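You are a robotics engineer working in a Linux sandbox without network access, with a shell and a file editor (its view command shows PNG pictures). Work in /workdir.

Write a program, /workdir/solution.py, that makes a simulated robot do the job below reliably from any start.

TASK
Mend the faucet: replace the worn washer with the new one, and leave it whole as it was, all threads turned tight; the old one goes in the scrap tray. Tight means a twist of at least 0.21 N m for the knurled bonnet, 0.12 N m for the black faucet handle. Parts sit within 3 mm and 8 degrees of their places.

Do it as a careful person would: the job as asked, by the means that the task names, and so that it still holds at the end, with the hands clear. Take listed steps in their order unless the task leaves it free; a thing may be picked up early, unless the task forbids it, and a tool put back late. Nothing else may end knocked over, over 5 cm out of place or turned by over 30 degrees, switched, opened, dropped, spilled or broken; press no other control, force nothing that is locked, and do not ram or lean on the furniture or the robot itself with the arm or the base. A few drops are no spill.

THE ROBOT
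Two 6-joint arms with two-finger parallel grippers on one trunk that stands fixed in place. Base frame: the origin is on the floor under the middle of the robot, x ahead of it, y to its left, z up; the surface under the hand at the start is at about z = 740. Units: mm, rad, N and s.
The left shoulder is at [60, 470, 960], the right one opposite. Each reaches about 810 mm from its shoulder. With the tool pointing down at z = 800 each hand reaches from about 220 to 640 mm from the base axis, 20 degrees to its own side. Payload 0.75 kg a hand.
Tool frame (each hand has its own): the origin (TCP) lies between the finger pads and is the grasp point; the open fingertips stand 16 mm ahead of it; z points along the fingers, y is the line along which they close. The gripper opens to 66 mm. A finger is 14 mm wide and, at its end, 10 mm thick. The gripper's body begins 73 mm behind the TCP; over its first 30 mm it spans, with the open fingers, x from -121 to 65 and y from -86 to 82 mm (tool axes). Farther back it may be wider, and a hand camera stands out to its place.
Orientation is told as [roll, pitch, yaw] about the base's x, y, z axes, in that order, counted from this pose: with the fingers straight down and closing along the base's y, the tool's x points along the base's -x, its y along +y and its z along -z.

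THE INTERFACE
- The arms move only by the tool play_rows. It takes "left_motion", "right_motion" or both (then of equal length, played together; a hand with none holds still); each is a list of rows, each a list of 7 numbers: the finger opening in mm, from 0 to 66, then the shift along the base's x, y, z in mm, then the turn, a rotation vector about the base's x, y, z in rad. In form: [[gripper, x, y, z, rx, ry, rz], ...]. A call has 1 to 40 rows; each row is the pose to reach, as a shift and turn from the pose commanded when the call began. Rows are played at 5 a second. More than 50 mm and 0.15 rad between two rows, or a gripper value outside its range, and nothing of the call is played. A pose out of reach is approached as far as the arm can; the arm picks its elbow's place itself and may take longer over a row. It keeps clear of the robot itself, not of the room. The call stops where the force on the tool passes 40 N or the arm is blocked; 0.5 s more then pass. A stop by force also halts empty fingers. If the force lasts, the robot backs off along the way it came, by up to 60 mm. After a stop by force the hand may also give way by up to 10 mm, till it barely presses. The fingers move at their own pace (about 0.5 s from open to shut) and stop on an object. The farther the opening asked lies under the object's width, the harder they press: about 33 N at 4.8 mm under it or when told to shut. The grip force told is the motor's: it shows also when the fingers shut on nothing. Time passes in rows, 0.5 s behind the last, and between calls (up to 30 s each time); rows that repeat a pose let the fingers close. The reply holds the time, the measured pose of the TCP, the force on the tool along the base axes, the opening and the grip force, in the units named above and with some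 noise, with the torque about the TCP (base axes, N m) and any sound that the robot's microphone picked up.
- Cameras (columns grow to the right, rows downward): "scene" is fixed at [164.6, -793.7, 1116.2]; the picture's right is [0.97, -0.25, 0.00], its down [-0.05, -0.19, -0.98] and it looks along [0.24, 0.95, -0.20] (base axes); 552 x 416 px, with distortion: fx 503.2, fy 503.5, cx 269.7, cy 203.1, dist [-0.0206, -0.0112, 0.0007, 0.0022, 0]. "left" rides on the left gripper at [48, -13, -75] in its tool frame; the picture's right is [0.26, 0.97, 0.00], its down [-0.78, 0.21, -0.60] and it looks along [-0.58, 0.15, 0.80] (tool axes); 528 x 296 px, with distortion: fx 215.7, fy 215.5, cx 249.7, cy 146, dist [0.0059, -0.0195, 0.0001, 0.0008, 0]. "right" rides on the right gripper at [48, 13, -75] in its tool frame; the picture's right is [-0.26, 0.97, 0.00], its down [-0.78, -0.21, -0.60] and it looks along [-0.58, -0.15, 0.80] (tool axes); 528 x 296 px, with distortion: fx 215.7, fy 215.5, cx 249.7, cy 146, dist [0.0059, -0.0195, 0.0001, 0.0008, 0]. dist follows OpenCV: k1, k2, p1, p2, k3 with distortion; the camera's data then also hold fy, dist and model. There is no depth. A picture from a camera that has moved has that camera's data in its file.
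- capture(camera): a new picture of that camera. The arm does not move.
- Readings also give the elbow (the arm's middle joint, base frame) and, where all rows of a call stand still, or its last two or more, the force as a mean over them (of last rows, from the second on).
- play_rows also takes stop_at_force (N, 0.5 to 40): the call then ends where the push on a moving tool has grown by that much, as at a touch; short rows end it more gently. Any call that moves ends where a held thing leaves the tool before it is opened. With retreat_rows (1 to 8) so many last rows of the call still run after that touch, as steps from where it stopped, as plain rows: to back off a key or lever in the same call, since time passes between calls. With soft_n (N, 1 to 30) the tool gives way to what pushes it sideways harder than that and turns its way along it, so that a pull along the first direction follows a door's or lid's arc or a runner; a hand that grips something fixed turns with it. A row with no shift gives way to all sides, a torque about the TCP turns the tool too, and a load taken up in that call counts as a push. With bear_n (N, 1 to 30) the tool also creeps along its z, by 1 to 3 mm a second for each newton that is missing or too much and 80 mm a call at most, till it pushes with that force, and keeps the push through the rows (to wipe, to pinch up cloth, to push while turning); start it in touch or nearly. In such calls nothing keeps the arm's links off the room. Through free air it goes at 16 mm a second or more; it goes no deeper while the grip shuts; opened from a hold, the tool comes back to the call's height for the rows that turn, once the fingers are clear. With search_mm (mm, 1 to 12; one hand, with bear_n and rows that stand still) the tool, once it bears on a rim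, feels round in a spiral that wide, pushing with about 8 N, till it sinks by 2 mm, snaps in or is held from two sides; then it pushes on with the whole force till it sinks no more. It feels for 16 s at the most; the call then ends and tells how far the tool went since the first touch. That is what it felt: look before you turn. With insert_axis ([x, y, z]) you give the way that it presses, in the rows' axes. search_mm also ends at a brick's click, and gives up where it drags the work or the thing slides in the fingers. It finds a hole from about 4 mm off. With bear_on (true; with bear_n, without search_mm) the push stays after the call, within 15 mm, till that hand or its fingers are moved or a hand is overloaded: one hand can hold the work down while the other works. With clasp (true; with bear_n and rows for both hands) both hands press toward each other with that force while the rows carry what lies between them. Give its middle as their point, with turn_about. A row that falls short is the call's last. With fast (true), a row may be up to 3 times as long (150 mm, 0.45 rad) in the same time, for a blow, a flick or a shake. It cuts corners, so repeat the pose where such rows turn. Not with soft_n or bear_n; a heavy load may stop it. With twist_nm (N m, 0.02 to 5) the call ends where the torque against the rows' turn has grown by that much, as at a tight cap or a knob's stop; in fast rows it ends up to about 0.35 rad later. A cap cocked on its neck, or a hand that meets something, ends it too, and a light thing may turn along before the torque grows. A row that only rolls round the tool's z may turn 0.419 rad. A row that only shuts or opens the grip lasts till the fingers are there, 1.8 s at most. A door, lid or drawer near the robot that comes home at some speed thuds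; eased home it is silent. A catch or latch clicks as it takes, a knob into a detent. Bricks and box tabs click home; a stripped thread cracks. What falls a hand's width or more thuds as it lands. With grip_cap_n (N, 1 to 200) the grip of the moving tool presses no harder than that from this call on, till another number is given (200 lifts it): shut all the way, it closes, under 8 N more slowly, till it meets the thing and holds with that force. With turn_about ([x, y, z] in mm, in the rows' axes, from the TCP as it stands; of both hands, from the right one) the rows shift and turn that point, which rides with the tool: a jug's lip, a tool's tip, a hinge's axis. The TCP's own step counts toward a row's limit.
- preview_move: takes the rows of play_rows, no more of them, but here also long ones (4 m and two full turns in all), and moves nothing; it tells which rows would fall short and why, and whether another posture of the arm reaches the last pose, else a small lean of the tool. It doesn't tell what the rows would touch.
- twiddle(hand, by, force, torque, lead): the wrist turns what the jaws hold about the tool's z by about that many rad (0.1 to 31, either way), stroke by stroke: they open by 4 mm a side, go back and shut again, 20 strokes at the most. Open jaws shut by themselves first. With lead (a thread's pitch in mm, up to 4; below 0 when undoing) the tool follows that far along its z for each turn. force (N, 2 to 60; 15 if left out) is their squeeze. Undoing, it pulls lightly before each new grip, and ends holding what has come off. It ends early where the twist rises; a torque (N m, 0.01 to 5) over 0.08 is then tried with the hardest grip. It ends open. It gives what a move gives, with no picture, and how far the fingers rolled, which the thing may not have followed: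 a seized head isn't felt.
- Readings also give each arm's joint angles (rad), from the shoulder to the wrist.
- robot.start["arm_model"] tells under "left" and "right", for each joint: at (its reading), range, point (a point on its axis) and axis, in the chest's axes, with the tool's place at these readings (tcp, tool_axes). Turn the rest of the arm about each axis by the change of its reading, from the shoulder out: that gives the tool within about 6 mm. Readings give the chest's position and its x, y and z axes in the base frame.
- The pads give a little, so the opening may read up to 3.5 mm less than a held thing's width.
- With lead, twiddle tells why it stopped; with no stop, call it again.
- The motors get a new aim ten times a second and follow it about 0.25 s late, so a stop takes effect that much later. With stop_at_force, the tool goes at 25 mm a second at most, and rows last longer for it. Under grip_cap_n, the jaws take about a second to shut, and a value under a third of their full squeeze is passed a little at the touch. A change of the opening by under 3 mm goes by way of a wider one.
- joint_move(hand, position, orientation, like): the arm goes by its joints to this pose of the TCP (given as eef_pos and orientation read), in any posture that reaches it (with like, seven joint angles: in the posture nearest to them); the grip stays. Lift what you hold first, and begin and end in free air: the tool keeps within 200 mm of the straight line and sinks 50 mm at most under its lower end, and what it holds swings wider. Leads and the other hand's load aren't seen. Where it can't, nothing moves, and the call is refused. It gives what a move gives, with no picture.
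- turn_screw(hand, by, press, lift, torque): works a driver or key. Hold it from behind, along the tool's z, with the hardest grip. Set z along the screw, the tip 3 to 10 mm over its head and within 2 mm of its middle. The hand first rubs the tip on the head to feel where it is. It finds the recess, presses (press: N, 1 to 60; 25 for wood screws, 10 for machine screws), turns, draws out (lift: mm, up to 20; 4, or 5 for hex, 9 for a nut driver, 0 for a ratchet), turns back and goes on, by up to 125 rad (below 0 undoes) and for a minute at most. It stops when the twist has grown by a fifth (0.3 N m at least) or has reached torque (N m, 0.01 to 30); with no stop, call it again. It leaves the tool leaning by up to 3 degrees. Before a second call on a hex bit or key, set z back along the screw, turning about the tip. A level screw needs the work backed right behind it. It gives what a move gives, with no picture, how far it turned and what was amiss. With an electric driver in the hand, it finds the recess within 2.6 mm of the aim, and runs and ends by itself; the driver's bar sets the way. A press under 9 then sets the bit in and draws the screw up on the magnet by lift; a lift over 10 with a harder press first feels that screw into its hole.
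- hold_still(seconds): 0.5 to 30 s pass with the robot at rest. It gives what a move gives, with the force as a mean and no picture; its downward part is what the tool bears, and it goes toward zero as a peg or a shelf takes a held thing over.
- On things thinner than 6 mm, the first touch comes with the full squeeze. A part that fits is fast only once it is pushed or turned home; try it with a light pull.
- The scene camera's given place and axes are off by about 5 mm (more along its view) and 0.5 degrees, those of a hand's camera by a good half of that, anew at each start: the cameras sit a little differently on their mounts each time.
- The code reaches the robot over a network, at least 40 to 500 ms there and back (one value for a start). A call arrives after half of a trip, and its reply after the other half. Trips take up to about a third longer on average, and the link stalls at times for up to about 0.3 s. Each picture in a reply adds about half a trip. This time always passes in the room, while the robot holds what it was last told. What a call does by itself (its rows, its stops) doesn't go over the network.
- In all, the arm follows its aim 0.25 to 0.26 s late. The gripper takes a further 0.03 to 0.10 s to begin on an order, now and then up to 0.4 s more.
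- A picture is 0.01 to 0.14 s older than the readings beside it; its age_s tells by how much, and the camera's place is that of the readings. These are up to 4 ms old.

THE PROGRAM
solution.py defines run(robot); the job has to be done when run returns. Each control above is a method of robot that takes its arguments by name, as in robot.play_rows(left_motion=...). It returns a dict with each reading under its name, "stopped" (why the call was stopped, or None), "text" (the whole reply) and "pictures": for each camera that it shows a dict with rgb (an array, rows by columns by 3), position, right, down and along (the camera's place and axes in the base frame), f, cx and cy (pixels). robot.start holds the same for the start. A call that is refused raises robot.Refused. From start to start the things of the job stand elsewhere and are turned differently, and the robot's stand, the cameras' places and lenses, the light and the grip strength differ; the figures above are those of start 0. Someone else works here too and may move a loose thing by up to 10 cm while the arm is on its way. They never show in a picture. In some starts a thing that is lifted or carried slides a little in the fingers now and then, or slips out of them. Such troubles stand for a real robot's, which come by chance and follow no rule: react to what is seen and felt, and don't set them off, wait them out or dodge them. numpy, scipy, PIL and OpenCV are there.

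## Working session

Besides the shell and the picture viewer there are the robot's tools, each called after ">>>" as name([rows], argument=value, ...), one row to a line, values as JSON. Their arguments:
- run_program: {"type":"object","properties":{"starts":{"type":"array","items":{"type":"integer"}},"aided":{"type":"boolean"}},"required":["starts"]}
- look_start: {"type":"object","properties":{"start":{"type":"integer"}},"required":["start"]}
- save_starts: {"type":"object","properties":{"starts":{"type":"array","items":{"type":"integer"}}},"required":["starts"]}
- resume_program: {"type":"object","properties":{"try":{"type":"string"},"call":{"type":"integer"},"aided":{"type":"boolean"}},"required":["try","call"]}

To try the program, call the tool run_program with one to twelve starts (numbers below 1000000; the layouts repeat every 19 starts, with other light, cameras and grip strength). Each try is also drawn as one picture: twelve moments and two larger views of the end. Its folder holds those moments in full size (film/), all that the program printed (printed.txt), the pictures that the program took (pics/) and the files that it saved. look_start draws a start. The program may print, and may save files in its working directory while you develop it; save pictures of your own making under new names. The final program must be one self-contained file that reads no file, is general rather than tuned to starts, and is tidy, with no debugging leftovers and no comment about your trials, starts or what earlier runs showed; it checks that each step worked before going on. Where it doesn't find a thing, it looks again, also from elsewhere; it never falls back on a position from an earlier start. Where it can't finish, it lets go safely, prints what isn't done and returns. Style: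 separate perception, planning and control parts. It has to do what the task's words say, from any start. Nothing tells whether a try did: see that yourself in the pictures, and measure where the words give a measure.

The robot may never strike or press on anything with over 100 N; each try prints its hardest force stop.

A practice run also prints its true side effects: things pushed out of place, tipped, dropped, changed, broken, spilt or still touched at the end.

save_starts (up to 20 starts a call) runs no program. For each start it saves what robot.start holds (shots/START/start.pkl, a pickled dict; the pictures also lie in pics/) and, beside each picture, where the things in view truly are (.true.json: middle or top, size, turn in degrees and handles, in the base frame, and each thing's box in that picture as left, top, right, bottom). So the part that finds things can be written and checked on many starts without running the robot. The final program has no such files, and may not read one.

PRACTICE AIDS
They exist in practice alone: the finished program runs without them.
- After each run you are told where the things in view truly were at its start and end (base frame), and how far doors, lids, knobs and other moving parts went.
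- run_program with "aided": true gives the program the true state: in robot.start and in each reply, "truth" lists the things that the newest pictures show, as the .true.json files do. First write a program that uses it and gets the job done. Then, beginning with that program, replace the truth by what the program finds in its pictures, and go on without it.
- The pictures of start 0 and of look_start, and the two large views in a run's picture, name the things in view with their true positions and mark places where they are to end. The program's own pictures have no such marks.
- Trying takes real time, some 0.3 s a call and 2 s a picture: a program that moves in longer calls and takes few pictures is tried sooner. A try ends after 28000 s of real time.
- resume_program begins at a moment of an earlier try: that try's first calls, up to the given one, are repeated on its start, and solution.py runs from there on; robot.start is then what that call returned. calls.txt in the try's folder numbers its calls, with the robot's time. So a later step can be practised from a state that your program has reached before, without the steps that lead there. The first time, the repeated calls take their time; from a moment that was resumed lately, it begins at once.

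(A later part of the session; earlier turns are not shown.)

```bash
cd /workdir; cat src/10_geometry.py src/25_parts.py src/50_control.py
```

```text
"""Mend a beer faucet: take off handle and bonnet, change the washer, screw all tight again.

The arms' readings are several degrees off and their joints stick, so the program first
calibrates a hand against the faucet's known shape, then does every grasp and insertion
from fresh pictures, with a servo that learns each joint's dead band.

Parts of the file: geometry, shapes, perception, control, planning, the job.
Units: mm, rad, N and s, in the base frame unless something else is said.
"""
from contextlib import suppress
from copy import deepcopy
from dataclasses import dataclass
from functools import cached_property
from itertools import chain, islice, product, repeat

import cv2
import numpy as np
from scipy.spatial import ConvexHull

# =====================================================================================
# Geometry
# =====================================================================================

X, Y, Z = np.eye(3)
TOOL_DOWN = np.diag([-1.0, 1.0, -1.0])  # the tool's axes at roll = pitch = yaw = 0


class Trouble(Exception):
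    """A step has not worked."""


def unit(vector):
    return vector / (np.linalg.norm(vector, axis=-1, keepdims=True) + 1e-12)


def length(vector):
    return float(np.linalg.norm(vector))


def turn(vector):
    """The rotation matrix of a rotation vector."""
    return cv2.Rodrigues(np.asarray(vector, float))[0]


def turn_vector(matrix):
    """The rotation vector of a rotation matrix."""
    sine = 0.5 * np.array([matrix[2, 1] - matrix[1, 2], matrix[0, 2] - matrix[2, 0], matrix[1, 0] - matrix[0, 1]])
    angle = np.arctan2(length(sine), 0.5 * (np.trace(matrix) - 1))
    return unit(sine) * angle if angle < 3 else cv2.Rodrigues(matrix)[0].ravel()


def wrap(angle):
    return (angle + np.pi) % (2 * np.pi) - np.pi


class Pose:
    """A place p and the axes R (as columns) of one frame in another."""

    def __init__(self, p=(0, 0, 0), R=np.eye(3)):
        self.p = np.array(p, float)
        self.R = np.array(R, float)

    def __matmul__(self, other):
        return Pose(self.p + self.R @ other.p, self.R @ other.R)

    def inverse(self):
        return Pose(-self.R.T @ self.p, self.R.T)

    def out(self, points):
        """Points of this frame, told in the outer one."""
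        return np.asarray(points, float) @ self.R.T + self.p

    def into(self, points):
        """Points of the outer frame, told in this one."""
        return (np.asarray(points, float) - self.p) @ self.R

    def shifted(self, shift):
        return Pose(self.p + shift, self.R)

    def nudged(self, step):
        """Shifted by step[:3] and turned about its own origin by step[3:], in the outer axes."""
        return Pose(self.p + step[:3], turn(step[3:]) @ self.R)

    def step_to(self, other):
        return np.r_[other.p - self.p, turn_vector(other.R @ self.R.T)]

    @property
    def tilt(self):
        """The angle between its z and the outer z."""
        return float(np.arccos(np.clip(self.R[2, 2], -1, 1)))

    @property
    def yaw(self):
        return float(np.arctan2(self.R[1, 0], self.R[0, 0]))


def upright(place, yaw=0.0):
    return Pose(place, turn(yaw * Z))


def tool_pose(place, yaw=0.0, lean=0.0):
    """The tool pointing down, its camera looking toward yaw; lean swings the fingers that way too."""
    return Pose(place, turn(yaw * Z) @ turn(-lean * Y) @ TOOL_DOWN)


class Arm:
    """An arm's chain of six joints, with the errors of its readings as far as they are known."""

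    JOINTS = [0, 1, 3, 4, 5, 6]  # the readings hold a seventh joint that does not move
    OFFSET_SPREAD = [0.015, 0.015, 0.02, 0.05, 0.05, 0.06]
    MOUNT_SPREAD = [3.5, 3.5, 3.5, 0.006, 0.006, 0.006]

    def __init__(self, model, chest, camera):
        self.points = chest.out(np.array(model["point"])[self.JOINTS])
        self.axes = unit(np.array(model["axis"])[self.JOINTS] @ chest.R.T)
        self.home = np.array(model["at"])[self.JOINTS]
        self.limits = np.array(model["range"])[self.JOINTS]
        self.tool = chest @ Pose(model["tcp"], nearest_rotation(np.array(model["tool_axes"]).T))
        self.shoulder, elbow, wrist = self.points[[1, 2, 4]]
        self.upper, self.fore = length(elbow - self.shoulder), length(wrist - elbow)
        self.wrist = self.tool.into(wrist)
        self.told_mount = self.tool.inverse() @ camera
        self.errors = np.zeros(12)  # six joint offsets, then the camera's shift and turn on the tool
        self.spread = np.r_[self.OFFSET_SPREAD, self.MOUNT_SPREAD]

    @property
    def mount(self):
        return self.told_mount.nudged(self.errors[6:])

    def chain(self, angles):
        """The tool's pose at these joint angles, and its shift and turn per radian of each joint."""
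        R, shift = np.eye(3), np.zeros(3)
        axes, points = np.empty((6, 3)), np.empty((6, 3))
        for k, (axis, point, angle) in enumerate(zip(self.axes, self.points, angles - self.home)):
            axes[k], points[k] = R @ axis, R @ point + shift
            R = R @ turn(axis * angle)
            shift = points[k] - R @ point
        tool = Pose(shift, R) @ self.tool
        return tool, np.c_[np.cross(axes, tool.p - points), axes].T

    def solve(self, pose, seed):
        """The joint angles next to seed at which the chain ends in pose; None if there are none."""
        angles = np.array(seed, float)
        for _ in range(40):
            tool, rates = self.chain(angles)
            miss = tool.step_to(pose)
            if length(miss[:3]) < 0.01 and length(miss[3:]) < 1e-4:
                return angles
            step = np.linalg.solve(rates, miss)
            angles += step * min(1.0, 0.3 / np.abs(step).max())
        return None

    def true_pose(self, angles):
        return self.chain(angles + self.errors[:6])[0]

    def swivel(self, angle):
        """The motion of everything that the arm carries when its first joint turns by this angle."""
        R = turn(angle * self.axes[0])
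        return Pose(self.points[0] - R @ self.points[0], R)

    def stretch(self, pose):
        """How far the wrist is from the shoulder with the tool at pose, less the most that it can be."""
        return length(pose.out(self.wrist) - self.shoulder) - self.upper - self.fore

    def angles_for(self, pose, seed=None):
        """The readings at which the tool truly is at pose, elbow up; None where it does not reach."""
        if self.stretch(pose) > -1.0:
            return None
        angles = self.solve(pose, self.seed(pose) if seed is None else seed + self.errors[:6])
        if angles is None:
            return None
        angles -= self.errors[:6]
        inside = np.all((angles > self.limits[:, 0] + 0.05) & (angles < self.limits[:, 1] - 0.05))
        return angles if inside and angles[4] > 0.2 else None

    def bearing(self, place):
        """The direction from the shoulder to a place, seen from above."""
        return float(np.arctan2(*(place - self.shoulder)[1::-1]))

    def inward(self, place):
        """The level direction from a place toward the shoulder."""
        return unit((self.shoulder - place) * [1, 1, 0])

    def seed(self, pose):
        """Rough joint angles for a pose: the home posture, swung round to it."""
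        swing = wrap(self.bearing(pose.out(self.wrist)) - self.bearing(self.points[4]))
        roll = wrap(Pose(R=pose.R @ TOOL_DOWN).yaw - Pose(R=self.tool.R @ TOOL_DOWN).yaw - swing)
        angles = self.home + [swing * np.sign(self.axes[0, 2]), 0, 0, 0, -0.4, roll * np.sign(self.axes[5, 2])]
        angles[5] = wrap(angles[5])
        return angles


def nearest_rotation(matrix):
    left, _, right = np.linalg.svd(matrix)
    return left @ right


# The faucet's frame has its origin on the table under the stem, and x from the spout to the
# back.

LEVEL_AXIS = Pose((0, 0, 85), turn(np.pi / 2 * Y))
TABLE_Z, STEM_TOP = 740.0, 156.0
STAND = [
    box((0, -50, 0), (100, 50, 4), DARK),  # the plate
    box((59, -30, 3), (70, 30, 119), DARK),  # the upright
    *[Rim(3.7, (x, y, 5), BRIGHT) for x in (10, 90) for y in (-40, 40)],  # screws
    Lathe([(12, -15), (12, 35.6)], EITHER, LEVEL_AXIS, joined=(0, 1)),  # the body
    Lathe([(16, 35.6), (16, 47.6)], EITHER, LEVEL_AXIS, joined=(1,)),  # the collar
    Lathe([(15, 47.6), (24, 57), (24, 59)], EITHER, LEVEL_AXIS, joined=(0,)),  # the flange
    Lathe([(10.8, 70), (10.8, 106.5)], EITHER, LEVEL_AXIS, joined=(0,)),  # the shank
    Hull([(x, y, z) for y in (-7, 7) for x, z in [(-47, 40), (-33, 36), (-36, 78), (-15, 90), (-15, 72)]]),  # the spout
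    Lathe([(10.5, 85), (10.5, 112)]),  # the neck
    Lathe([(4.1, 112), (4.1, STEM_TOP)], EITHER, joined=(0,)),  # the stem
]
LEAFLET_NEAREST, LEAFLET_HEIGHT = 135.0, 280.0
WORKPLACE = np.array([(-240, -295), (LEAFLET_NEAREST, 345)])  # the corners of the table's part where things are sought
TRUNK_FRONT, TRUNK_TOP = 175.0, 890.0  # of the robot's own beam, in the base frame
FINGERTIP = 16.0  # how far the fingertips stand ahead of the TCP


# Tints are measures of a colour in which a thing stands out from the wooden table.
def brightness(rgb):
    return np.log(rgb + 0.04).mean(-1)


def redness(rgb):
    return np.log(rgb + 0.04) @ np.float32([1, -1, 0])


def greyness(rgb):
    return np.log(rgb + 0.04) @ np.float32([-1.6, 1.2, 0.4])


def dullness(rgb):
    return -np.log(np.maximum(rgb[..., 0] - rgb[..., 2], 0) + 0.08)


# Colours, as the ranges by which tints exceed those of the wood.
STEEL = {dullness: (0.25, 4), greyness: (0.0, 0.95), redness: (-0.38, 0.0)}
WHITE = {greyness: (0.2, 0.95), redness: (-0.38, -0.04)}
BLACK, BROWN, RED = {brightness: (-4, -0.55)}, {brightness: (-2, -0.1), greyness: (-0.6, 0.35)}, {redness: (0.4, 4)}


def handle_solids(z=0.0):
    frame = Pose(z * Z)
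    return [Lathe([(11.5, -68), (11.5, -50.3)], EITHER, frame),  # the brass ferrule
            Lathe([(10.6, -50), (13.8, 0)], DARK, frame, joined=(1,)),
            Lathe([(13.7, -1.5), (13.8, 0), (13, 3.2), (8, 7)], EITHER, frame, joined=(0,))]  # the glossy top


def bonnet_solids(z=0.0):
    return [Ring([(14.65, -9.75), (14.5, 6.9), (13.8, 9.75)], [(11.8, -9.75), (5.3, 9.3)], Pose(z * Z))]


def washer_solids(top):
    return [Ring([(10.2, -4), (top, 4)], [(4.6, -2.5), (5.1, 2.9)], Pose())]


@dataclass(eq=False)
class Kind:
    """A kind of loose thing."""

    name: str
    solids: list
    face: list  # the outline by which it is sought
    tint: object  # the tint in which it has that outline
    colour: dict
    patch: np.ndarray  # points at which it has that colour
    rests: list  # the poses that it can have at a place on the table


@dataclass(eq=False)
class Part(Kind):
    """A part of the faucet. Its frame has its origin on its axis, where the fingers pinch it."""

    foot: float  # how far its foot is under its origin
    seat: float  # the height of its foot on the faucet
    grip: float  # the height of the TCP over its foot
    width: float  # the opening that the fingers read on it
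    hollow: float = 0.0  # how far the stem goes into it before meeting its narrow hole
    thread: float = 0.0  # how far it rises as it is screwed off
    twist: float = 0.0  # the torque with which it is tightened

    @property
    def height(self):
        return self.foot + max(solid.surface[:, 2].max(initial=0) for solid in self.solids)

    @property
    def seated(self):
        return Pose((self.seat + self.foot) * Z)


def turned_round(count, period):
    return [upright((0, 0, 0), period * k / count) for k in range(count)]


TRAY_WALLS = [box((side * 51, -41, 0), (side * 54, 41, 22), EITHER) for side in (-1, 1)] + [
    box((-54, side * 38, 0), (54, side * 41, 22), EITHER) for side in (-1, 1)]
TRAY = Kind("scrap tray", TRAY_WALLS, [box((-54, -41, 0), (54, 41, 22), BRIGHT)], redness, RED,
            30 * circle(30, 6) + 10 * Z, turned_round(14, np.pi))
HANDLE = Part("handle", handle_solids(), [Lathe([(10.6, -50), (13.8, 0), (10, 6)], DARK)], brightness, BLACK,
              5 * circle(5, 2) - 25 * Z, [Pose(68 * Z)], foot=68, seat=140, grip=35, width=26.4, thread=4.7, twist=0.36)
BONNET = Part("bonnet", bonnet_solids(), [Rim(14.2, 9.75 * Z, BRIGHT)], dullness, STEEL, 10 * circle(10, 2) + 9.75 * Z,
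              [Pose(9.75 * Z)], foot=9.75, seat=104, grip=17, width=28.3, hollow=14, thread=3.8, twist=0.42)
WORN_WASHER = Part("worn washer", washer_solids(9.9), [Lathe([(10, -4), (10, 4)], DARK)], brightness, BROWN,
                   7.5 * circle(7.5, 2) + 4 * Z, [Pose(4 * Z)], foot=4, seat=112, grip=17, width=18.5)
NEW_WASHER = Part("new washer", washer_solids(10.17), [Lathe([(10, -4), (10, 4)], BRIGHT)], greyness, WHITE,
                  WORN_WASHER.patch, [Pose(4 * Z), Pose(16 * Z)], foot=4, seat=112, grip=16.5, width=18.5)
WHOLE_FAUCET = STAND + bonnet_solids(BONNET.seated.p[2]) + handle_solids(HANDLE.seated.p[2])


def finger_solids(opening):
    """Both fingers in the tool's frame, with those of their edges that show well to the hand's camera."""
    solids = []
    for side in (-1, 1):
        def placed(corners):
            return (np.array(corners) + opening / 2 * Y) * [1, side, 1]

        near_tip, far_tip = tip = placed([(9.2, 0.55, 15.3), (-0.3, -0.06, 13.5)])
        near_waist, far_waist, _ = waist = placed([(16.05, 16.7, -20), (-12.4, 3.36, -20), (18.5, 1, -20)])
        root = placed([(-19, 3, -45), (-13, 2, -55), (30, 5, -50), (26, 22, -48), (-8, 18, -55)])
        drum = placed([(x, y, z) for y in (9, 50) for x, z in [(30, -50), (38, -63), (30, -72), (-15, -72), (-13, -55)]])
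        solids += [Hull(np.r_[tip, waist]), Hull(np.r_[waist, root]), Hull(drum),
                   Edge(near_tip, near_waist, (1, side, 1), DARK, (0.08, 0.8)), Edge(near_tip, far_tip, Z, DARK),
                   Edge(far_tip, far_waist, (-1, -side, 0), DARK, (0.1, 1))]
    return solids


# =====================================================================================
# Control
# =====================================================================================

WIDE_OPEN = 66.0
ROW_MM, ROW_RAD, MOST_ROWS = 48.0, 0.14, 40  # the limits of play_rows
MISS_WEIGHTS = np.array([1, 1, 0.4, 50, 50, 10])  # what counts in a pose: the place across, and the tilt


class DeadBands:
    """Where each joint sticks: it rests within band of its command plus centre. Both are learnt as it moves."""

    SCATTER = 0.002  # how far a joint that slips ends from where it was expected

    def __init__(self):
        self.centre = np.array([0.0, 0.013, 0.007, 0.0, 0.0, 0.0])
        self.band = np.array([0.003, 0.013, 0.008, 0.003, 0.004, 0.002])
        self.doubt = np.array([np.diag([0.002 + 0.2 * band, 0.0005 + 0.15 * band]) ** 2 for band in self.band])

    def command(self, angles, ways=0):
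        """The command that drags the joints to angles in these directions; with none, it leaves them at ease there."""
        return angles - self.centre + ways * self.band

    def learn(self, goal, reached, ways, travel):
        for k in np.flatnonzero(ways):
            doubt = self.doubt[k] + np.diag([0.0005 + 0.004 * travel, 0.0003]) ** 2
            miss, weights = np.clip(reached[k] - goal[k], -0.012, 0.012), np.array([1.0, -ways[k]])
            gain = doubt @ weights / (weights @ doubt @ weights + self.SCATTER ** 2)
            self.centre[k] += gain[0] * miss
            self.band[k] = np.clip(self.band[k] + gain[1] * miss, 0.001, 0.04)
            self.doubt[k] = doubt - np.outer(gain, weights @ doubt)


class Hand:
    """One arm with its gripper and camera. Poses given to it and by it are true ones, not readings."""

    def __init__(self, robot, side):
        self.robot, self.side = robot, side
        start = robot.start
        chest = Pose(start["chest position"], np.array(start["chest axes"]).T)
        self.arm = Arm(start["arm_model"][side], chest, picture_pose(start["pictures"][side]))
        self.bands = DeadBands()
        self.read(start)
        self.grip = WIDE_OPEN
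        self.part = self.load = None  # the part that it carries, and that part's body
        self.anchor()

    def read(self, reply):
        roll, pitch, yaw = reply[f"{self.side}_orientation"]
        self.read_pose = Pose(reply[f"{self.side}_eef_pos"], turn(yaw * Z) @ turn(pitch * Y) @ turn(roll * X) @ TOOL_DOWN)
        told = np.array(reply[f"{self.side}_joint angles"])[Arm.JOINTS]
        solved = self.arm.solve(self.read_pose, told)
        self.angles = told if solved is None else solved
        self.opening = reply[f"{self.side}_gripper_width"]
        self.squeeze = reply[f"{self.side}_finger_force"]
        self.reply = reply

    @property
    def pose(self):
        return self.arm.true_pose(self.angles)

    @property
    def has_lost_load(self):
        return self.load is not None and self.opening < 10

    def anchor(self):
        """Command the pose that the tool has, so that it is known what later rows count from."""
        self.aim = self.arm.chain(self.bands.command(self.angles))[0]
        axes = self.aim.R @ TOOL_DOWN
        orientation = [np.arctan2(axes[2, 1], axes[2, 2]), -np.arcsin(axes[2, 0]), np.arctan2(axes[1, 0], axes[0, 0])]
        self.read(self.robot.joint_move(hand=self.side, position=self.aim.p.tolist(),
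                                        orientation=[float(angle) for angle in orientation],
                                        like=np.insert(self.angles, 2, 0).tolist()))

    def look(self, bodies):
        picture = self.robot.capture(camera=self.side)["pictures"][self.side]
        return Shot(picture, bodies + [self.load] * bool(self.load), self.arm, self.angles, self.opening)

    def send(self, steps, **options):
        """Play rows of steps from the present aim; False if that was stopped."""
        rows = [[self.grip, *np.asarray(step, float).tolist()] for step in steps]
        self.read(self.robot.play_rows(**{f"{self.side}_motion": rows}, **options))
        self.aim = self.aim.nudged(np.asarray(steps[-1], float))
        return not self.reply["stopped"] and "out of reach" not in self.reply["text"]

    def play(self, commands):
        """Send the joints through these commands, a row for each or more."""
        aims, last = [], self.aim
        for command in commands:
            step = last.step_to(self.arm.chain(command)[0])
            count = int(max(length(step[:3]) / ROW_MM, length(step[3:]) / ROW_RAD)) + 1
            aims += [last.nudged(step * (k + 1) / count) for k in range(count)]
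            last = aims[-1]
        while aims:
            steps = [self.aim.step_to(aim) for aim in aims[:MOST_ROWS]]
            count = next((k for k, step in enumerate(steps) if length(step[3:]) > 2.5), MOST_ROWS)
            stopped, aims = not self.send(steps[:count]), aims[count:]
            if stopped:
                self.anchor()
            if self.has_lost_load:
                raise Trouble(f"the {self.part.name} has slipped out of the fingers")
            if stopped:
                raise Trouble(f"the {self.side} hand has been stopped on its way")

    def follow(self, path, free=True, ease=True):
        """Drag the joints along a path of angles, then leave them at ease. Only free moves teach the bands."""
        before, reached, ways, commands = self.angles, self.angles, np.zeros(6), []
        for angles in path:
            moving = np.abs(angles - reached) > 0.00025
            ways, reached = np.where(moving, np.sign(angles - reached), ways), np.where(moving, angles, reached)
            commands.append(self.bands.command(angles, ways))
        self.play(commands + [commands[-1]] * 2 + [self.bands.command(path[-1])] * ease)
        if free:
            self.bands.learn(path[-1], self.angles, ways, np.abs(path[-1] - before)[1:3].max())

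    def angles_for(self, pose):
        angles = self.arm.angles_for(pose, self.angles)
        if angles is None:
            raise Trouble(f"the {self.side} hand does not reach {pose.p.round()}")
        return angles

    def glide(self, pose, pace=12.0, **options):
        """Go to a pose on a straight line, by pace mm a row."""
        start, step = self.pose, self.pose.step_to(pose)
        count = int(max(length(step[:3]), 200 * length(step[3:])) / pace) + 1
        self.follow([self.angles_for(start.nudged(step * (k + 1) / count)) for k in range(count)], **options)

    def miss(self, pose):
        return length(MISS_WEIGHTS * self.pose.step_to(pose))

    def correct(self, pose):
        """Step toward a nearby pose with those joints only whose move gains more than its scatter loses."""
        tool, rates = self.arm.chain(self.angles + self.arm.errors[:6])
        miss, rates = MISS_WEIGHTS * tool.step_to(pose), MISS_WEIGHTS[:, None] * rates
        options = []
        for choice in range(1, 64):
            chosen = rates * (choice >> np.arange(6) & 1)
            change = np.linalg.pinv(chosen) @ miss
            options.append((length(miss - rates @ change) ** 2 + length(0.7 * DeadBands.SCATTER * chosen) ** 2, change))
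        self.follow([self.angles + min(options, key=lambda option: option[0])[1]])

    def settle(self, pose, tolerance=0.8, tries=10):
        """Go to a nearby pose in free air, and correct until the tool is within tolerance of it."""
        bands = deepcopy(self.bands)
        for attempt in range(tries):
            miss = self.miss(pose)
            if miss < tolerance * (1 + attempt / tries):
                break
            if miss > 5 and attempt > 3:
                self.bands = bands  # a hindered move teaches nothing true
                self.relax()
                raise Trouble(f"something is in the {self.side} hand's way")
            if miss < 6:
                self.correct(pose)
            else:
                self.glide(pose)

    def relax(self):
        self.follow([self.angles], free=False)

    def sink(self, goal, push=7.0):
        """Go down over a pose step by step, till it is reached or the tool lags by push; how far above it that is."""
        left = aim = self.pose.p[2] - goal.p[2]
        while left > 1.0 and left - aim < push - 1:
            aim = max(min(aim, left) - np.clip(left, 2, 4), left - push)
            self.glide(goal.shifted(aim * Z), free=False)
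            left = self.pose.p[2] - goal.p[2]
        if left - aim > 2:
            self.relax()
        return left

    def jiggle(self, pose, size=3.0):
        """Sweep to and fro across a pose, first along the arm and then sideways."""
        along = self.arm.inward(pose.p)
        shifts = [size * np.sin(phase) * way for way in (along, np.cross(Z, along)) for phase in np.linspace(0, 2 * np.pi, 15)]
        self.follow([self.angles_for(pose.shifted(shift)) for shift in shifts], free=False)

    def set_grip(self, opening):
        self.grip = float(np.clip(opening, 0, WIDE_OPEN))
        self.send([np.zeros(6)] * 2)

    def let_go(self, opening):
        self.part = self.load = None
        self.set_grip(opening)

    def roll(self, by, pace=0.4, **options):
        """Turn the tool about its own axis, anticlockwise as seen from behind it; False if that was stopped."""
        count = int(abs(by) / pace) + 1
        return self.send([np.r_[0, 0, 0, -by * (k + 1) / count * self.aim.R[:, 2]] for k in range(count)], **options)

    @property
    def yaw(self):
        return Pose(R=self.pose.R @ TOOL_DOWN).yaw

    @property
    def wound(self):
        """How far the last joint is turned from its middle, anticlockwise as seen from behind the tool."""
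        return -self.angles[5] * np.sign(self.arm.axes[5] @ self.arm.tool.R[:, 2])

    @property
    def twist(self):
        return float(np.array(self.reply[f"{self.side}_torque"]) @ self.read_pose.R[:, 2])
```

```bash
cd /workdir; cat src/70_skills.py src/80_job.py
```

```text
# =====================================================================================
# Skills
# =====================================================================================

# Views for calibrating a hand: the side from which it looks, its lean and roll, and the least distance.
CALIBRATION_VIEWS = [(0, -0.2, 0, 330), (0, 0, 0, 220), (-0.9, 0.6, 0.2, 170), (-1.6, 0, 0, 200), (-2.3, -0.2, 0, 200),
                     (0, 0.8, -0.3, 170), (0, 0, 0.4, 200), (0.9, 0.3, 0, 180), (1.6, 0, 0, 200), (0, 0.1, 0, 160)]
# Places in the faucet's frame over which the table is searched.
SURVEY_PLACES = [(-60, -130, 0), (-60, 130, 0), (-140, 0, 0), (40, 170, 0), (40, -170, 0), (-170, 180, 0), (-170, -180, 0),
                 (-50, 280, 0), (-50, -260, 0)]
LEAST_TURN = 4 * np.pi  # a thread that is tight sooner than this has jammed
WOUND = 2.75  # a stroke turns the last joint from this far on one side to as far on the other


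class Bench:
    """The two hands at the faucet, and what they can do there."""

    def __init__(self, robot):
        self.robot = robot
        self.hands = [Hand(robot, side) for side in ("left", "right")]
        self.room = self.main = self.active = None
        self.calibrated = []
        self.mounted = []  # the parts that are on the stem
        self.used_places = []
        self.turned = 0.0  # how far the part that was put on last has been screwed down

    # ---- Getting about ----

    def other(self, hand):
        return self.hands[hand is self.hands[0]]

    def travel(self, hand, pose, margin=20.0, without=()):
        goal = hand.arm.angles_for(pose)
        if goal is None:
            raise Trouble(f"the {hand.side} hand does not reach {pose.p.round()}")
        hand.follow(route(hand.arm, hand.angles, goal, self.room.gauge(hand.opening, hand.load, without), margin))

    def park(self, hand):
        self.travel(hand, tool_pose(hand.arm.shoulder * [1, 0.8, 1] + (190, 0, 120)), 30)

    def use(self, hand):
        """Make this the hand that works, with the other one out of its way."""
        if hand is not self.active:
            self.park(self.other(hand))
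            self.active = hand
        if hand not in self.calibrated:
            self.calibrate(hand)

    def shots(self, hand, kind, target, distance, count, **options):
        """Shots of a place, each from another side."""
        clearance = self.room.gauge(hand.opening, hand.load)
        for pose in islice(views(hand.arm, self.room, kind, target, distance, clearance, **options), count):
            self.use(hand)
            self.travel(hand, pose, 25)
            yield hand.look(self.room.bodies(without=[kind]))

    def back_off(self):
        """Get the active hand clear after a trouble, and see where a part that it has lost has gone."""
        hand = self.active
        if hand is None:
            return
        lost = hand.part if hand.has_lost_load else None
        if lost or not hand.load:
            hand.let_go(max(hand.grip, (lost.width if lost else hand.opening) + STEM_SLACK))
        ahead, aside, up = self.room.faucet.pose.into(hand.pose.p)
        if lost:
            self.room.things[lost] = Body(lost.solids, upright(self.room.faucet.pose.out((ahead, aside, lost.foot))))
        if hand is self.main and np.hypot(ahead, aside) < 35:
            self.leave_stem()
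            if lost and self.is_on_stem(lost):
                self.note_mounted(lost)
        elif up < 70:
            hand.glide(hand.pose.shifted((70 - up) * Z), free=False)

    def finish(self):
        """Let go of anything that is held, and take the hand away from the work."""
        if self.active:
            self.lay_aside(self.active)
            self.park(self.active)

    # ---- Getting to know the place ----

    def find_faucet(self):
        """Find the faucet, and make the hand that reaches over it the main one."""
        scenes = (Shot(self.robot.capture(camera="scene")["pictures"]["scene"], []) for _ in range(2))
        faucet = next(filter(None, map(spot_faucet, chain(scenes, (hand.look([]) for hand in self.hands)))), None)
        if faucet is None:
            raise Trouble("the faucet is not to be seen")
        self.room, self.calibrated, self.mounted = Room(faucet), [], []
        self.main = min(self.hands, key=lambda hand: length(hand.arm.shoulder - faucet.pose.p))
        self.use(self.main)

        def stretch(hand):
            return hand.arm.stretch(tool_pose(self.room.on_stem(STEM_TOP + HANDLE.grip), 0))

        if stretch(self.main) > -3:
            self.use(self.other(self.main))
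            self.main = min(self.hands, key=stretch)
        self.room.faucet = Body(STAND, self.room.faucet.pose)
        for part in (WORN_WASHER, BONNET, HANDLE):
            self.note_mounted(part)

    def calibrate(self, hand):
        """Learn the errors of a hand's readings, and the faucet's pose, from views of the faucet."""
        arm, room = hand.arm, self.room
        faucet = Body(room.faucet.solids, room.faucet.pose, (12, 12, 2, 0, 0, 0.02) if self.calibrated else (20, 20, 5, 0, 0, 0.1))
        arm.errors, fit = np.zeros(12), Fit([arm, faucet])
        if not self.calibrated:
            room.faucet = faucet
        hand.set_grip(WIDE_OPEN)
        for side, lean, roll, least in CALIBRATION_VIEWS:
            margin, target = 30 if len(fit.shots) < 4 else 18, faucet.pose.out((20, 0, 100))
            clearance = room.gauge(WIDE_OPEN)
            poses = (viewpoint(arm, target, distance, arm.bearing(target) + side, lean + more, roll)
                     for more in (0, 0.3, 0.6) for distance in range(least, 380, 15))
            pose = next((pose for pose in poses if clearance(pose) > margin and arm.angles_for(pose) is not None), None)
            if pose:
                self.travel(hand, pose, margin)
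                shot = hand.look([faucet, *room.things.values()])
                if not fit.shots:
                    hand.set_grip(18)
                    narrow = hand.look([])
                    hand.set_grip(WIDE_OPEN)
                    place_camera(shot, narrow)
                    fit.add(narrow, narrow.fingers)
                fit.add(shot, shot.fingers)
                fit.add(shot, faucet, brightness)
        fit.refine(fit.shots, (3, 2, 2))
        if len(fit.shots) < 4 or fit.support(faucet) < 0.5:
            raise Trouble(f"the {hand.side} hand's pictures do not fit the faucet")
        if self.calibrated:
            self.reconcile(arm, faucet.pose.p)
        self.calibrated.append(hand)

    def reconcile(self, arm, seen):
        """Find the offsets of both first joints, which neither hand sees alone: both must have the faucet at one place."""
        first, known = self.calibrated[0].arm, self.room.faucet.pose.p
        rates = np.c_[np.cross(first.axes[0], known - first.points[0]), np.cross(seen - arm.points[0], arm.axes[0])]
        offsets = np.linalg.solve(rates[:2], (seen - known)[:2])
        first.errors[0] += offsets[0]
        arm.errors[0] += offsets[1]
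        for body in self.room.bodies():
            body.move(first.swivel(offsets[0]))

    def note_mounted(self, part):
        self.mounted.append(part)
        self.turned = 0.0
        self.room.things[part] = Body(part.solids, self.room.faucet.pose @ part.seated)

    def note(self, shot, kind, middle, radius):
        """Seek a thing in a shot, and keep its place if it is there."""
        if body := spot(shot, kind, self.room.faucet.pose, middle, radius):
            self.room.things[kind] = body
        return body

    def look_closely(self, hand, kind):
        place = self.room.things[kind].pose.p
        return any(self.note(shot, kind, place, 130) for shot in self.shots(hand, kind, place, 260 if kind is TRAY else 190, 2))

    def find(self, kind):
        """Find a thing on the table: where it was last seen, or else anywhere round the faucet."""
        faucet, last = self.room.faucet.pose, self.room.things.get(kind)
        hands = [self.active] + [self.other(self.active)] * (not self.active.load)
        if last and self.look_closely(self.active, kind):
            return
        places = list(faucet.out(SURVEY_PLACES))
        if last:
            places.sort(key=lambda place: length(place - last.pose.p))
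        for hand, place in product(hands, places):
            for shot in self.shots(hand, kind, place, 340, 1):
                if self.note(shot, kind, place, 200) and self.look_closely(hand, kind):
                    return
        self.room.things.pop(kind, None)
        raise Trouble(f"the {kind.name} is not to be found")

    def free_place(self, part, taker):
        """A bare place where the active hand can stand a part for the taker; one that is yet untried comes first."""
        places = list(islice(parking_places(self.active.arm, taker.arm, self.room, part, self.active.load), 6))
        for place in sorted(places, key=lambda place: sum(length(place - used) < 20 for used in self.used_places)):
            shots = self.shots(self.active, None, place, 240, 1)
            if any(is_bare(shot, self.room.faucet.pose, place, 35, 0.3 if self.active.load else 0.7) for shot in shots):
                self.used_places.append(place)
                return place
        raise Trouble(f"there is no free place for the {part.name}")

    # ---- Handling parts on the table ----

    def take(self, hand, part):
        """Count a part that the fingers have shut on as their load."""
        pose = hand.pose.inverse() @ self.room.things.pop(part).pose
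        pose = Pose(pose.p * [1, 0, 1], turn(np.arctan2(pose.R[0, 2], pose.R[2, 2]) * Y))
        hand.part, hand.load = part, Body(part.solids, pose, held=True)

    def check_load(self, hand):
        """See how its load sits in a hand now; gives the shot."""
        shot = hand.look(self.room.bodies())
        shot.bodies.remove(hand.load)
        hand.load = spot_held(shot, hand.part, hand.load.pose) or hand.load
        shot.bodies.append(hand.load)
        return shot

    def pick(self, hand, part):
        """Pick a part up from the table."""
        self.use(hand)
        hand.set_grip(part.width + PICK_SLACK)
        for _ in range(4):
            pose = self.room.things[part].pose
            choice = plan_grasp(hand.arm, self.room, part, pose)[1]
            if choice is None:
                raise Trouble(f"the {part.name} is out of the {hand.side} hand's reach")
            self.travel(hand, hover_pose(part, grasp_pose(part, pose, *choice)))
            body = self.note(hand.look(self.room.bodies(without=[part])), part, pose.p, 45)
            if not body:
                raise Trouble(f"the {part.name} is no longer where it was")
            if length(body.pose.p - pose.p) < 8:
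                break
        grasp = grasp_pose(part, body.pose, *choice)
        hand.settle(grasp.shifted(-8 * grasp.R[:, 2]), 1.2)
        hand.sink(grasp.shifted((self.room.faucet.pose.p[2] + part.foot - body.pose.p[2]) * Z))  # to whatever it stands on
        hand.set_grip(0)
        if abs(hand.opening - part.width) > 4:
            raise Trouble(f"the fingers have missed the {part.name}")
        self.take(hand, part)
        hand.glide(hand.pose.shifted(40 * Z), 8)
        self.check_load(hand)

    def set_down(self, hand, place):
        """Stand the part in a hand on the table."""
        part, yaw = hand.part, plan_setting(hand.arm, self.room, hand.part, hand.load, place)
        if yaw is None:
            raise Trouble(f"the {part.name} cannot be set down there")
        self.travel(hand, holding_pose(hand.load, place + (part.foot + 40) * Z, yaw))
        if not is_bare(self.check_load(hand), self.room.faucet.pose, place, 30, 0):
            raise Trouble(f"the place for the {part.name} is no longer free")
        pose = holding_pose(hand.load, place + part.foot * Z, yaw)
        hand.settle(pose.shifted(10 * Z), 1.5)
        if hand.sink(pose.shifted(-10 * Z)) > 16:
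            raise Trouble(f"the {part.name} does not get down to the table")
        self.room.things[part] = Body(part.solids, upright(np.r_[(hand.pose @ hand.load.pose).p[:2], place[2] + part.foot]))
        hand.let_go(part.width + PICK_SLACK)
        hand.glide(hover_pose(part, hand.pose))

    def lay_aside(self, taker):
        """Stand what the active hand holds, if anything, on the table."""
        if self.active.load:
            self.set_down(self.active, self.free_place(self.active.part, taker))

    def fetch(self, part):
        """Get a part from the table into the main hand; the other hand brings it nearer if need be."""
        main, helper = self.main, self.other(self.main)
        self.find(part)
        costs = [plan_grasp(hand.arm, self.room, part, self.room.things[part].pose)[0] for hand in (main, helper)]
        if costs[0] > max(AWKWARD, costs[1]) and list(islice(parking_places(helper.arm, main.arm, self.room, part), 1)):
            self.pick(helper, part)
            self.lay_aside(main)
            self.use(main)
            self.find(part)
        self.pick(main, part)

    def drop_in_tray(self):
        """Lay the worn washer, which the active hand holds, in the tray."""
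        hand = self.active
        for _ in range(4):
            pose = plan_drop(hand.arm, self.room, hand.load)
            if pose is None:
                raise Trouble("the tray is out of reach")
            self.travel(hand, pose.shifted(50 * Z))
            if is_over_tray(self.check_load(hand), self.room.faucet.pose, pose.out(hand.load.pose.p) - 8 * Z):
                hand.glide(pose.shifted(12 * Z))
                hand.sink(pose)
                hand.let_go(WORN_WASHER.width + STEM_SLACK)
                return hand.glide(pose.shifted(50 * Z))
            self.find(TRAY)
        raise Trouble("the tray does not stay where it is seen")

    def is_scrapped(self):
        """Whether the worn washer is seen in the tray."""
        place = self.room.things[TRAY].pose.p
        return any(self.note(shot, TRAY, place, 130) and holds_scrap(shot, self.room.things[TRAY].pose)
                   for shot in self.shots(self.active, TRAY, place, 230, 2))

    # ---- Handling parts on the faucet; all by the main hand ----

    def enter(self, pose):
        """Bring the hand in over the stem from the side, above a pose."""
        hand = self.main
        gate = gate_pose(hand.arm, self.room, pose, hand.load)
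        hand.settle(beside(hand.arm, gate), 2)
        hand.glide(gate)

    def leave_stem(self):
        """Draw the hand up and away from the stem; an empty one first unwinds its last joint."""
        hand = self.main
        if not hand.load:
            hand.roll(-hand.wound)
        start = hand.pose
        for _ in range(5):
            gate = gate_pose(hand.arm, self.room, start, hand.load)
            if hand.pose.p[2] > gate.p[2] - 2:
                break
            hand.glide(gate.shifted(Z), 6, free=gate.p[2] - hand.pose.p[2] < 8)
            if hand.load:
                self.check_load(hand)
        hand.glide(beside(hand.arm, hand.pose))

    def grip_on_stem(self, part, foot, wound):
        """Wind the open hand's last joint, centre it on the stem, and shut it; whether the part is in it."""
        hand, place = self.main, self.room.on_stem(foot + part.grip)
        if abs(wound - hand.wound) > 0.2:
            hand.settle(tool_pose(place, hand.yaw), 3)
            hand.roll(wound - hand.wound)
        hand.settle(tool_pose(place, hand.yaw))
        hand.set_grip(0)
        return abs(hand.opening - part.width) < 3

    def reach_to_stem(self, part):
        """Bring the open fingers to a part on the stem."""
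        hand, place = self.main, self.room.on_stem(max(part.seat + part.grip, STEM_TOP + 20))
        self.use(hand)
        hand.set_grip(part.width + STEM_SLACK + 6)
        pose = tool_pose(place, hand.arm.bearing(place))
        self.travel(hand, beside(hand.arm, pose))
        self.enter(pose)

    def is_on_stem(self, part):
        """Feel for a part on the stem."""
        self.reach_to_stem(part)
        felt = self.grip_on_stem(part, part.seat + 1, 0)
        self.main.set_grip(part.width + STEM_SLACK)
        self.leave_stem()
        return felt

    def comes_free(self):
        """Try what the fingers hold with a light pull."""
        hand, before = self.main, self.main.pose
        for pull, least in ((8, 1.0), (14, 6.0)):
            hand.glide(before.shifted(pull * Z), 4, free=False)
            if hand.pose.p[2] - before.p[2] < least:
                hand.relax()
                return False
        return True

    def take_off(self, part):
        """Unscrew a part if it has a thread, and lift it off the stem."""
        hand = self.main
        self.reach_to_stem(part)
        for stroke in range(9):
            foot = part.seat + min(part.thread, 0.3 * stroke * part.thread) + (0 if part.thread else (0, 1.5, -1.5)[stroke % 3])
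            if self.grip_on_stem(part, foot, -WOUND if part.thread else 0):
                if part.thread:
                    hand.roll(2 * WOUND, 0.3)
                if self.comes_free():
                    self.room.things[part] = Body(part.solids, upright(hand.pose.p + (part.foot - part.grip) * Z))
                    self.mounted.remove(part)
                    self.take(hand, part)
                    return self.leave_stem()
            hand.set_grip(part.width + STEM_SLACK)
        raise Trouble(f"the {part.name} does not come off")

    def put_on(self):
        """Slip the part in the main hand over the stem, down to its seat or its thread, and let go of it."""
        hand, part = self.main, self.main.part
        rest, yaw = part.seat + part.thread, plan_insertion(hand.arm, self.room, part, hand.load)
        if yaw is None:
            raise Trouble(f"the {part.name} does not reach the stem as it is held")

        def at(foot, offset=(0, 0, 0)):
            pose = holding_pose(hand.load, self.room.on_stem(foot + part.foot) + offset, yaw)
            return within_reach(hand.arm, pose, self.room.on_stem(foot))

        def sink_to(foot, offset):
            return foot + hand.sink(at(foot, offset), 5)

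        self.travel(hand, beside(hand.arm, gate_pose(hand.arm, self.room, at(rest), hand.load)))
        self.check_load(hand)
        self.enter(at(rest))
        start = STEM_TOP - part.hollow + 4
        for offset in chain([(0, 0, 0)] * 2, 1.5 * circle(1.5, 1.2), 3 * circle(3, 1.7)):
            hand.glide(at(start, offset), 6, free=False)
            self.check_load(hand)
            hand.settle(at(start, offset), 0.6)
            height = sink_to(rest - 3, offset)
            for _ in range(3):
                if rest + 4 < height < STEM_TOP - 3:
                    hand.jiggle(at(height - 5, offset))
                    height = sink_to(rest - 3, offset)
            if height < rest + 4:
                hand.let_go(part.width + STEM_SLACK)
                return self.note_mounted(part)
        raise Trouble(f"the {part.name} does not go onto the stem")

    def turn_in(self, part, by, pace, twist):
        """One stroke clockwise, bearing down lightly; whether the twist has ended it."""
        hand, tight = self.main, False
        if self.grip_on_stem(part, part.seat + part.thread / 2, WOUND):
            hand.glide(hand.pose.shifted(-3 * Z), free=False, ease=False)
            wound = hand.wound
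            tight = not hand.roll(-by, pace, twist_nm=twist) and "torque" in str(hand.reply["stopped"])
            self.turned += wound - hand.wound
        hand.anchor()
        hand.set_grip(part.width + STEM_SLACK)
        return tight

    def tighten(self, part):
        """Screw a part down till it seats, then slowly on to its torque; False if it does not get there, or jams early."""
        shares = chain((1.0, 0.85), repeat(0.75))  # a grip that slips is asked for less, but well over what counts as tight
        for _ in range(9):
            if self.turn_in(part, 2 * WOUND, 0.14, 0.08) and self.turn_in(part, 1.15, 0.03, next(shares) * part.twist):
                return self.turned > LEAST_TURN
        return False

    def is_seated(self, part):
        target = self.room.faucet.pose.out((-20, 0, part.seat))
        for shot in self.shots(self.main, part, target, 160, 3, leans=(0.7, 0.5, 0.3)):
            height = height_over_seat(shot, part, self.room.faucet.pose)
            if height is not None and abs(height) < 2.5:
                return True
        return False



# =====================================================================================
# The job
# =====================================================================================
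# Each step goes on from what is already done, so that it can be tried again after a trouble.

ATTEMPTS = 6


def remove(bench, part):
    """Take a part off the faucet, and stand it on the table."""
    if part in bench.mounted:
        bench.use(bench.main)
        place = bench.free_place(part, bench.main)
        bench.take_off(part)
        bench.set_down(bench.main, place)
    bench.lay_aside(bench.main)


def scrap(bench, washer):
    """Get the worn washer into the tray, from the stem or from wherever it has fallen."""
    if washer in bench.mounted:
        bench.find(TRAY)
        bench.take_off(washer)
    elif not bench.active.load:
        if bench.is_scrapped():
            return
        bench.fetch(washer)
    bench.drop_in_tray()
    if not bench.is_scrapped():
        raise Trouble(f"the {washer.name} is not seen in the tray")


def install(bench, part):
    """Put a part on the faucet and, if it has a thread, turn it tight; take it off again if it does not sit right."""
    if part in bench.mounted:
        bench.reach_to_stem(part)
    else:
        bench.lay_aside(bench.main)
        bench.fetch(part)
        bench.put_on()
    tight = not part.thread or bench.tighten(part)
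    bench.leave_stem()
    if not (tight and bench.is_seated(part)):
        if bench.is_on_stem(part):
            bench.take_off(part)
        else:
            bench.mounted.remove(part)
        raise Trouble(f"the {part.name} does not sit right")


STEPS = [
    ("finding the faucet", Bench.find_faucet),
    ("finding the scrap tray", Bench.find, TRAY),
    ("finding the new washer", Bench.find, NEW_WASHER),
    ("taking the handle off", remove, HANDLE),
    ("taking the bonnet off", remove, BONNET),
    ("putting the worn washer in the tray", scrap, WORN_WASHER),
    ("putting the new washer in", install, NEW_WASHER),
    ("screwing the bonnet on tight", install, BONNET),
    ("screwing the handle on tight", install, HANDLE),
]


def persist(bench, step, *things):
    """Try a step till it has worked; whether it has."""
    for _ in range(ATTEMPTS):
        try:
            step(bench, *things)
            return True
        except (Trouble, bench.robot.Refused) as trouble:
            print(f"Trouble: {trouble}.")
            with suppress(Trouble, bench.robot.Refused):
                bench.back_off()
    return False


def run(robot):
    bench, steps = Bench(robot), list(STEPS)
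    while steps and persist(bench, *steps[0][1:]):
        steps.pop(0)
    persist(bench, Bench.finish)
    print("Not done: " + "; ".join(step[0] for step in steps) + "." if steps else "The faucet is mended.")
```

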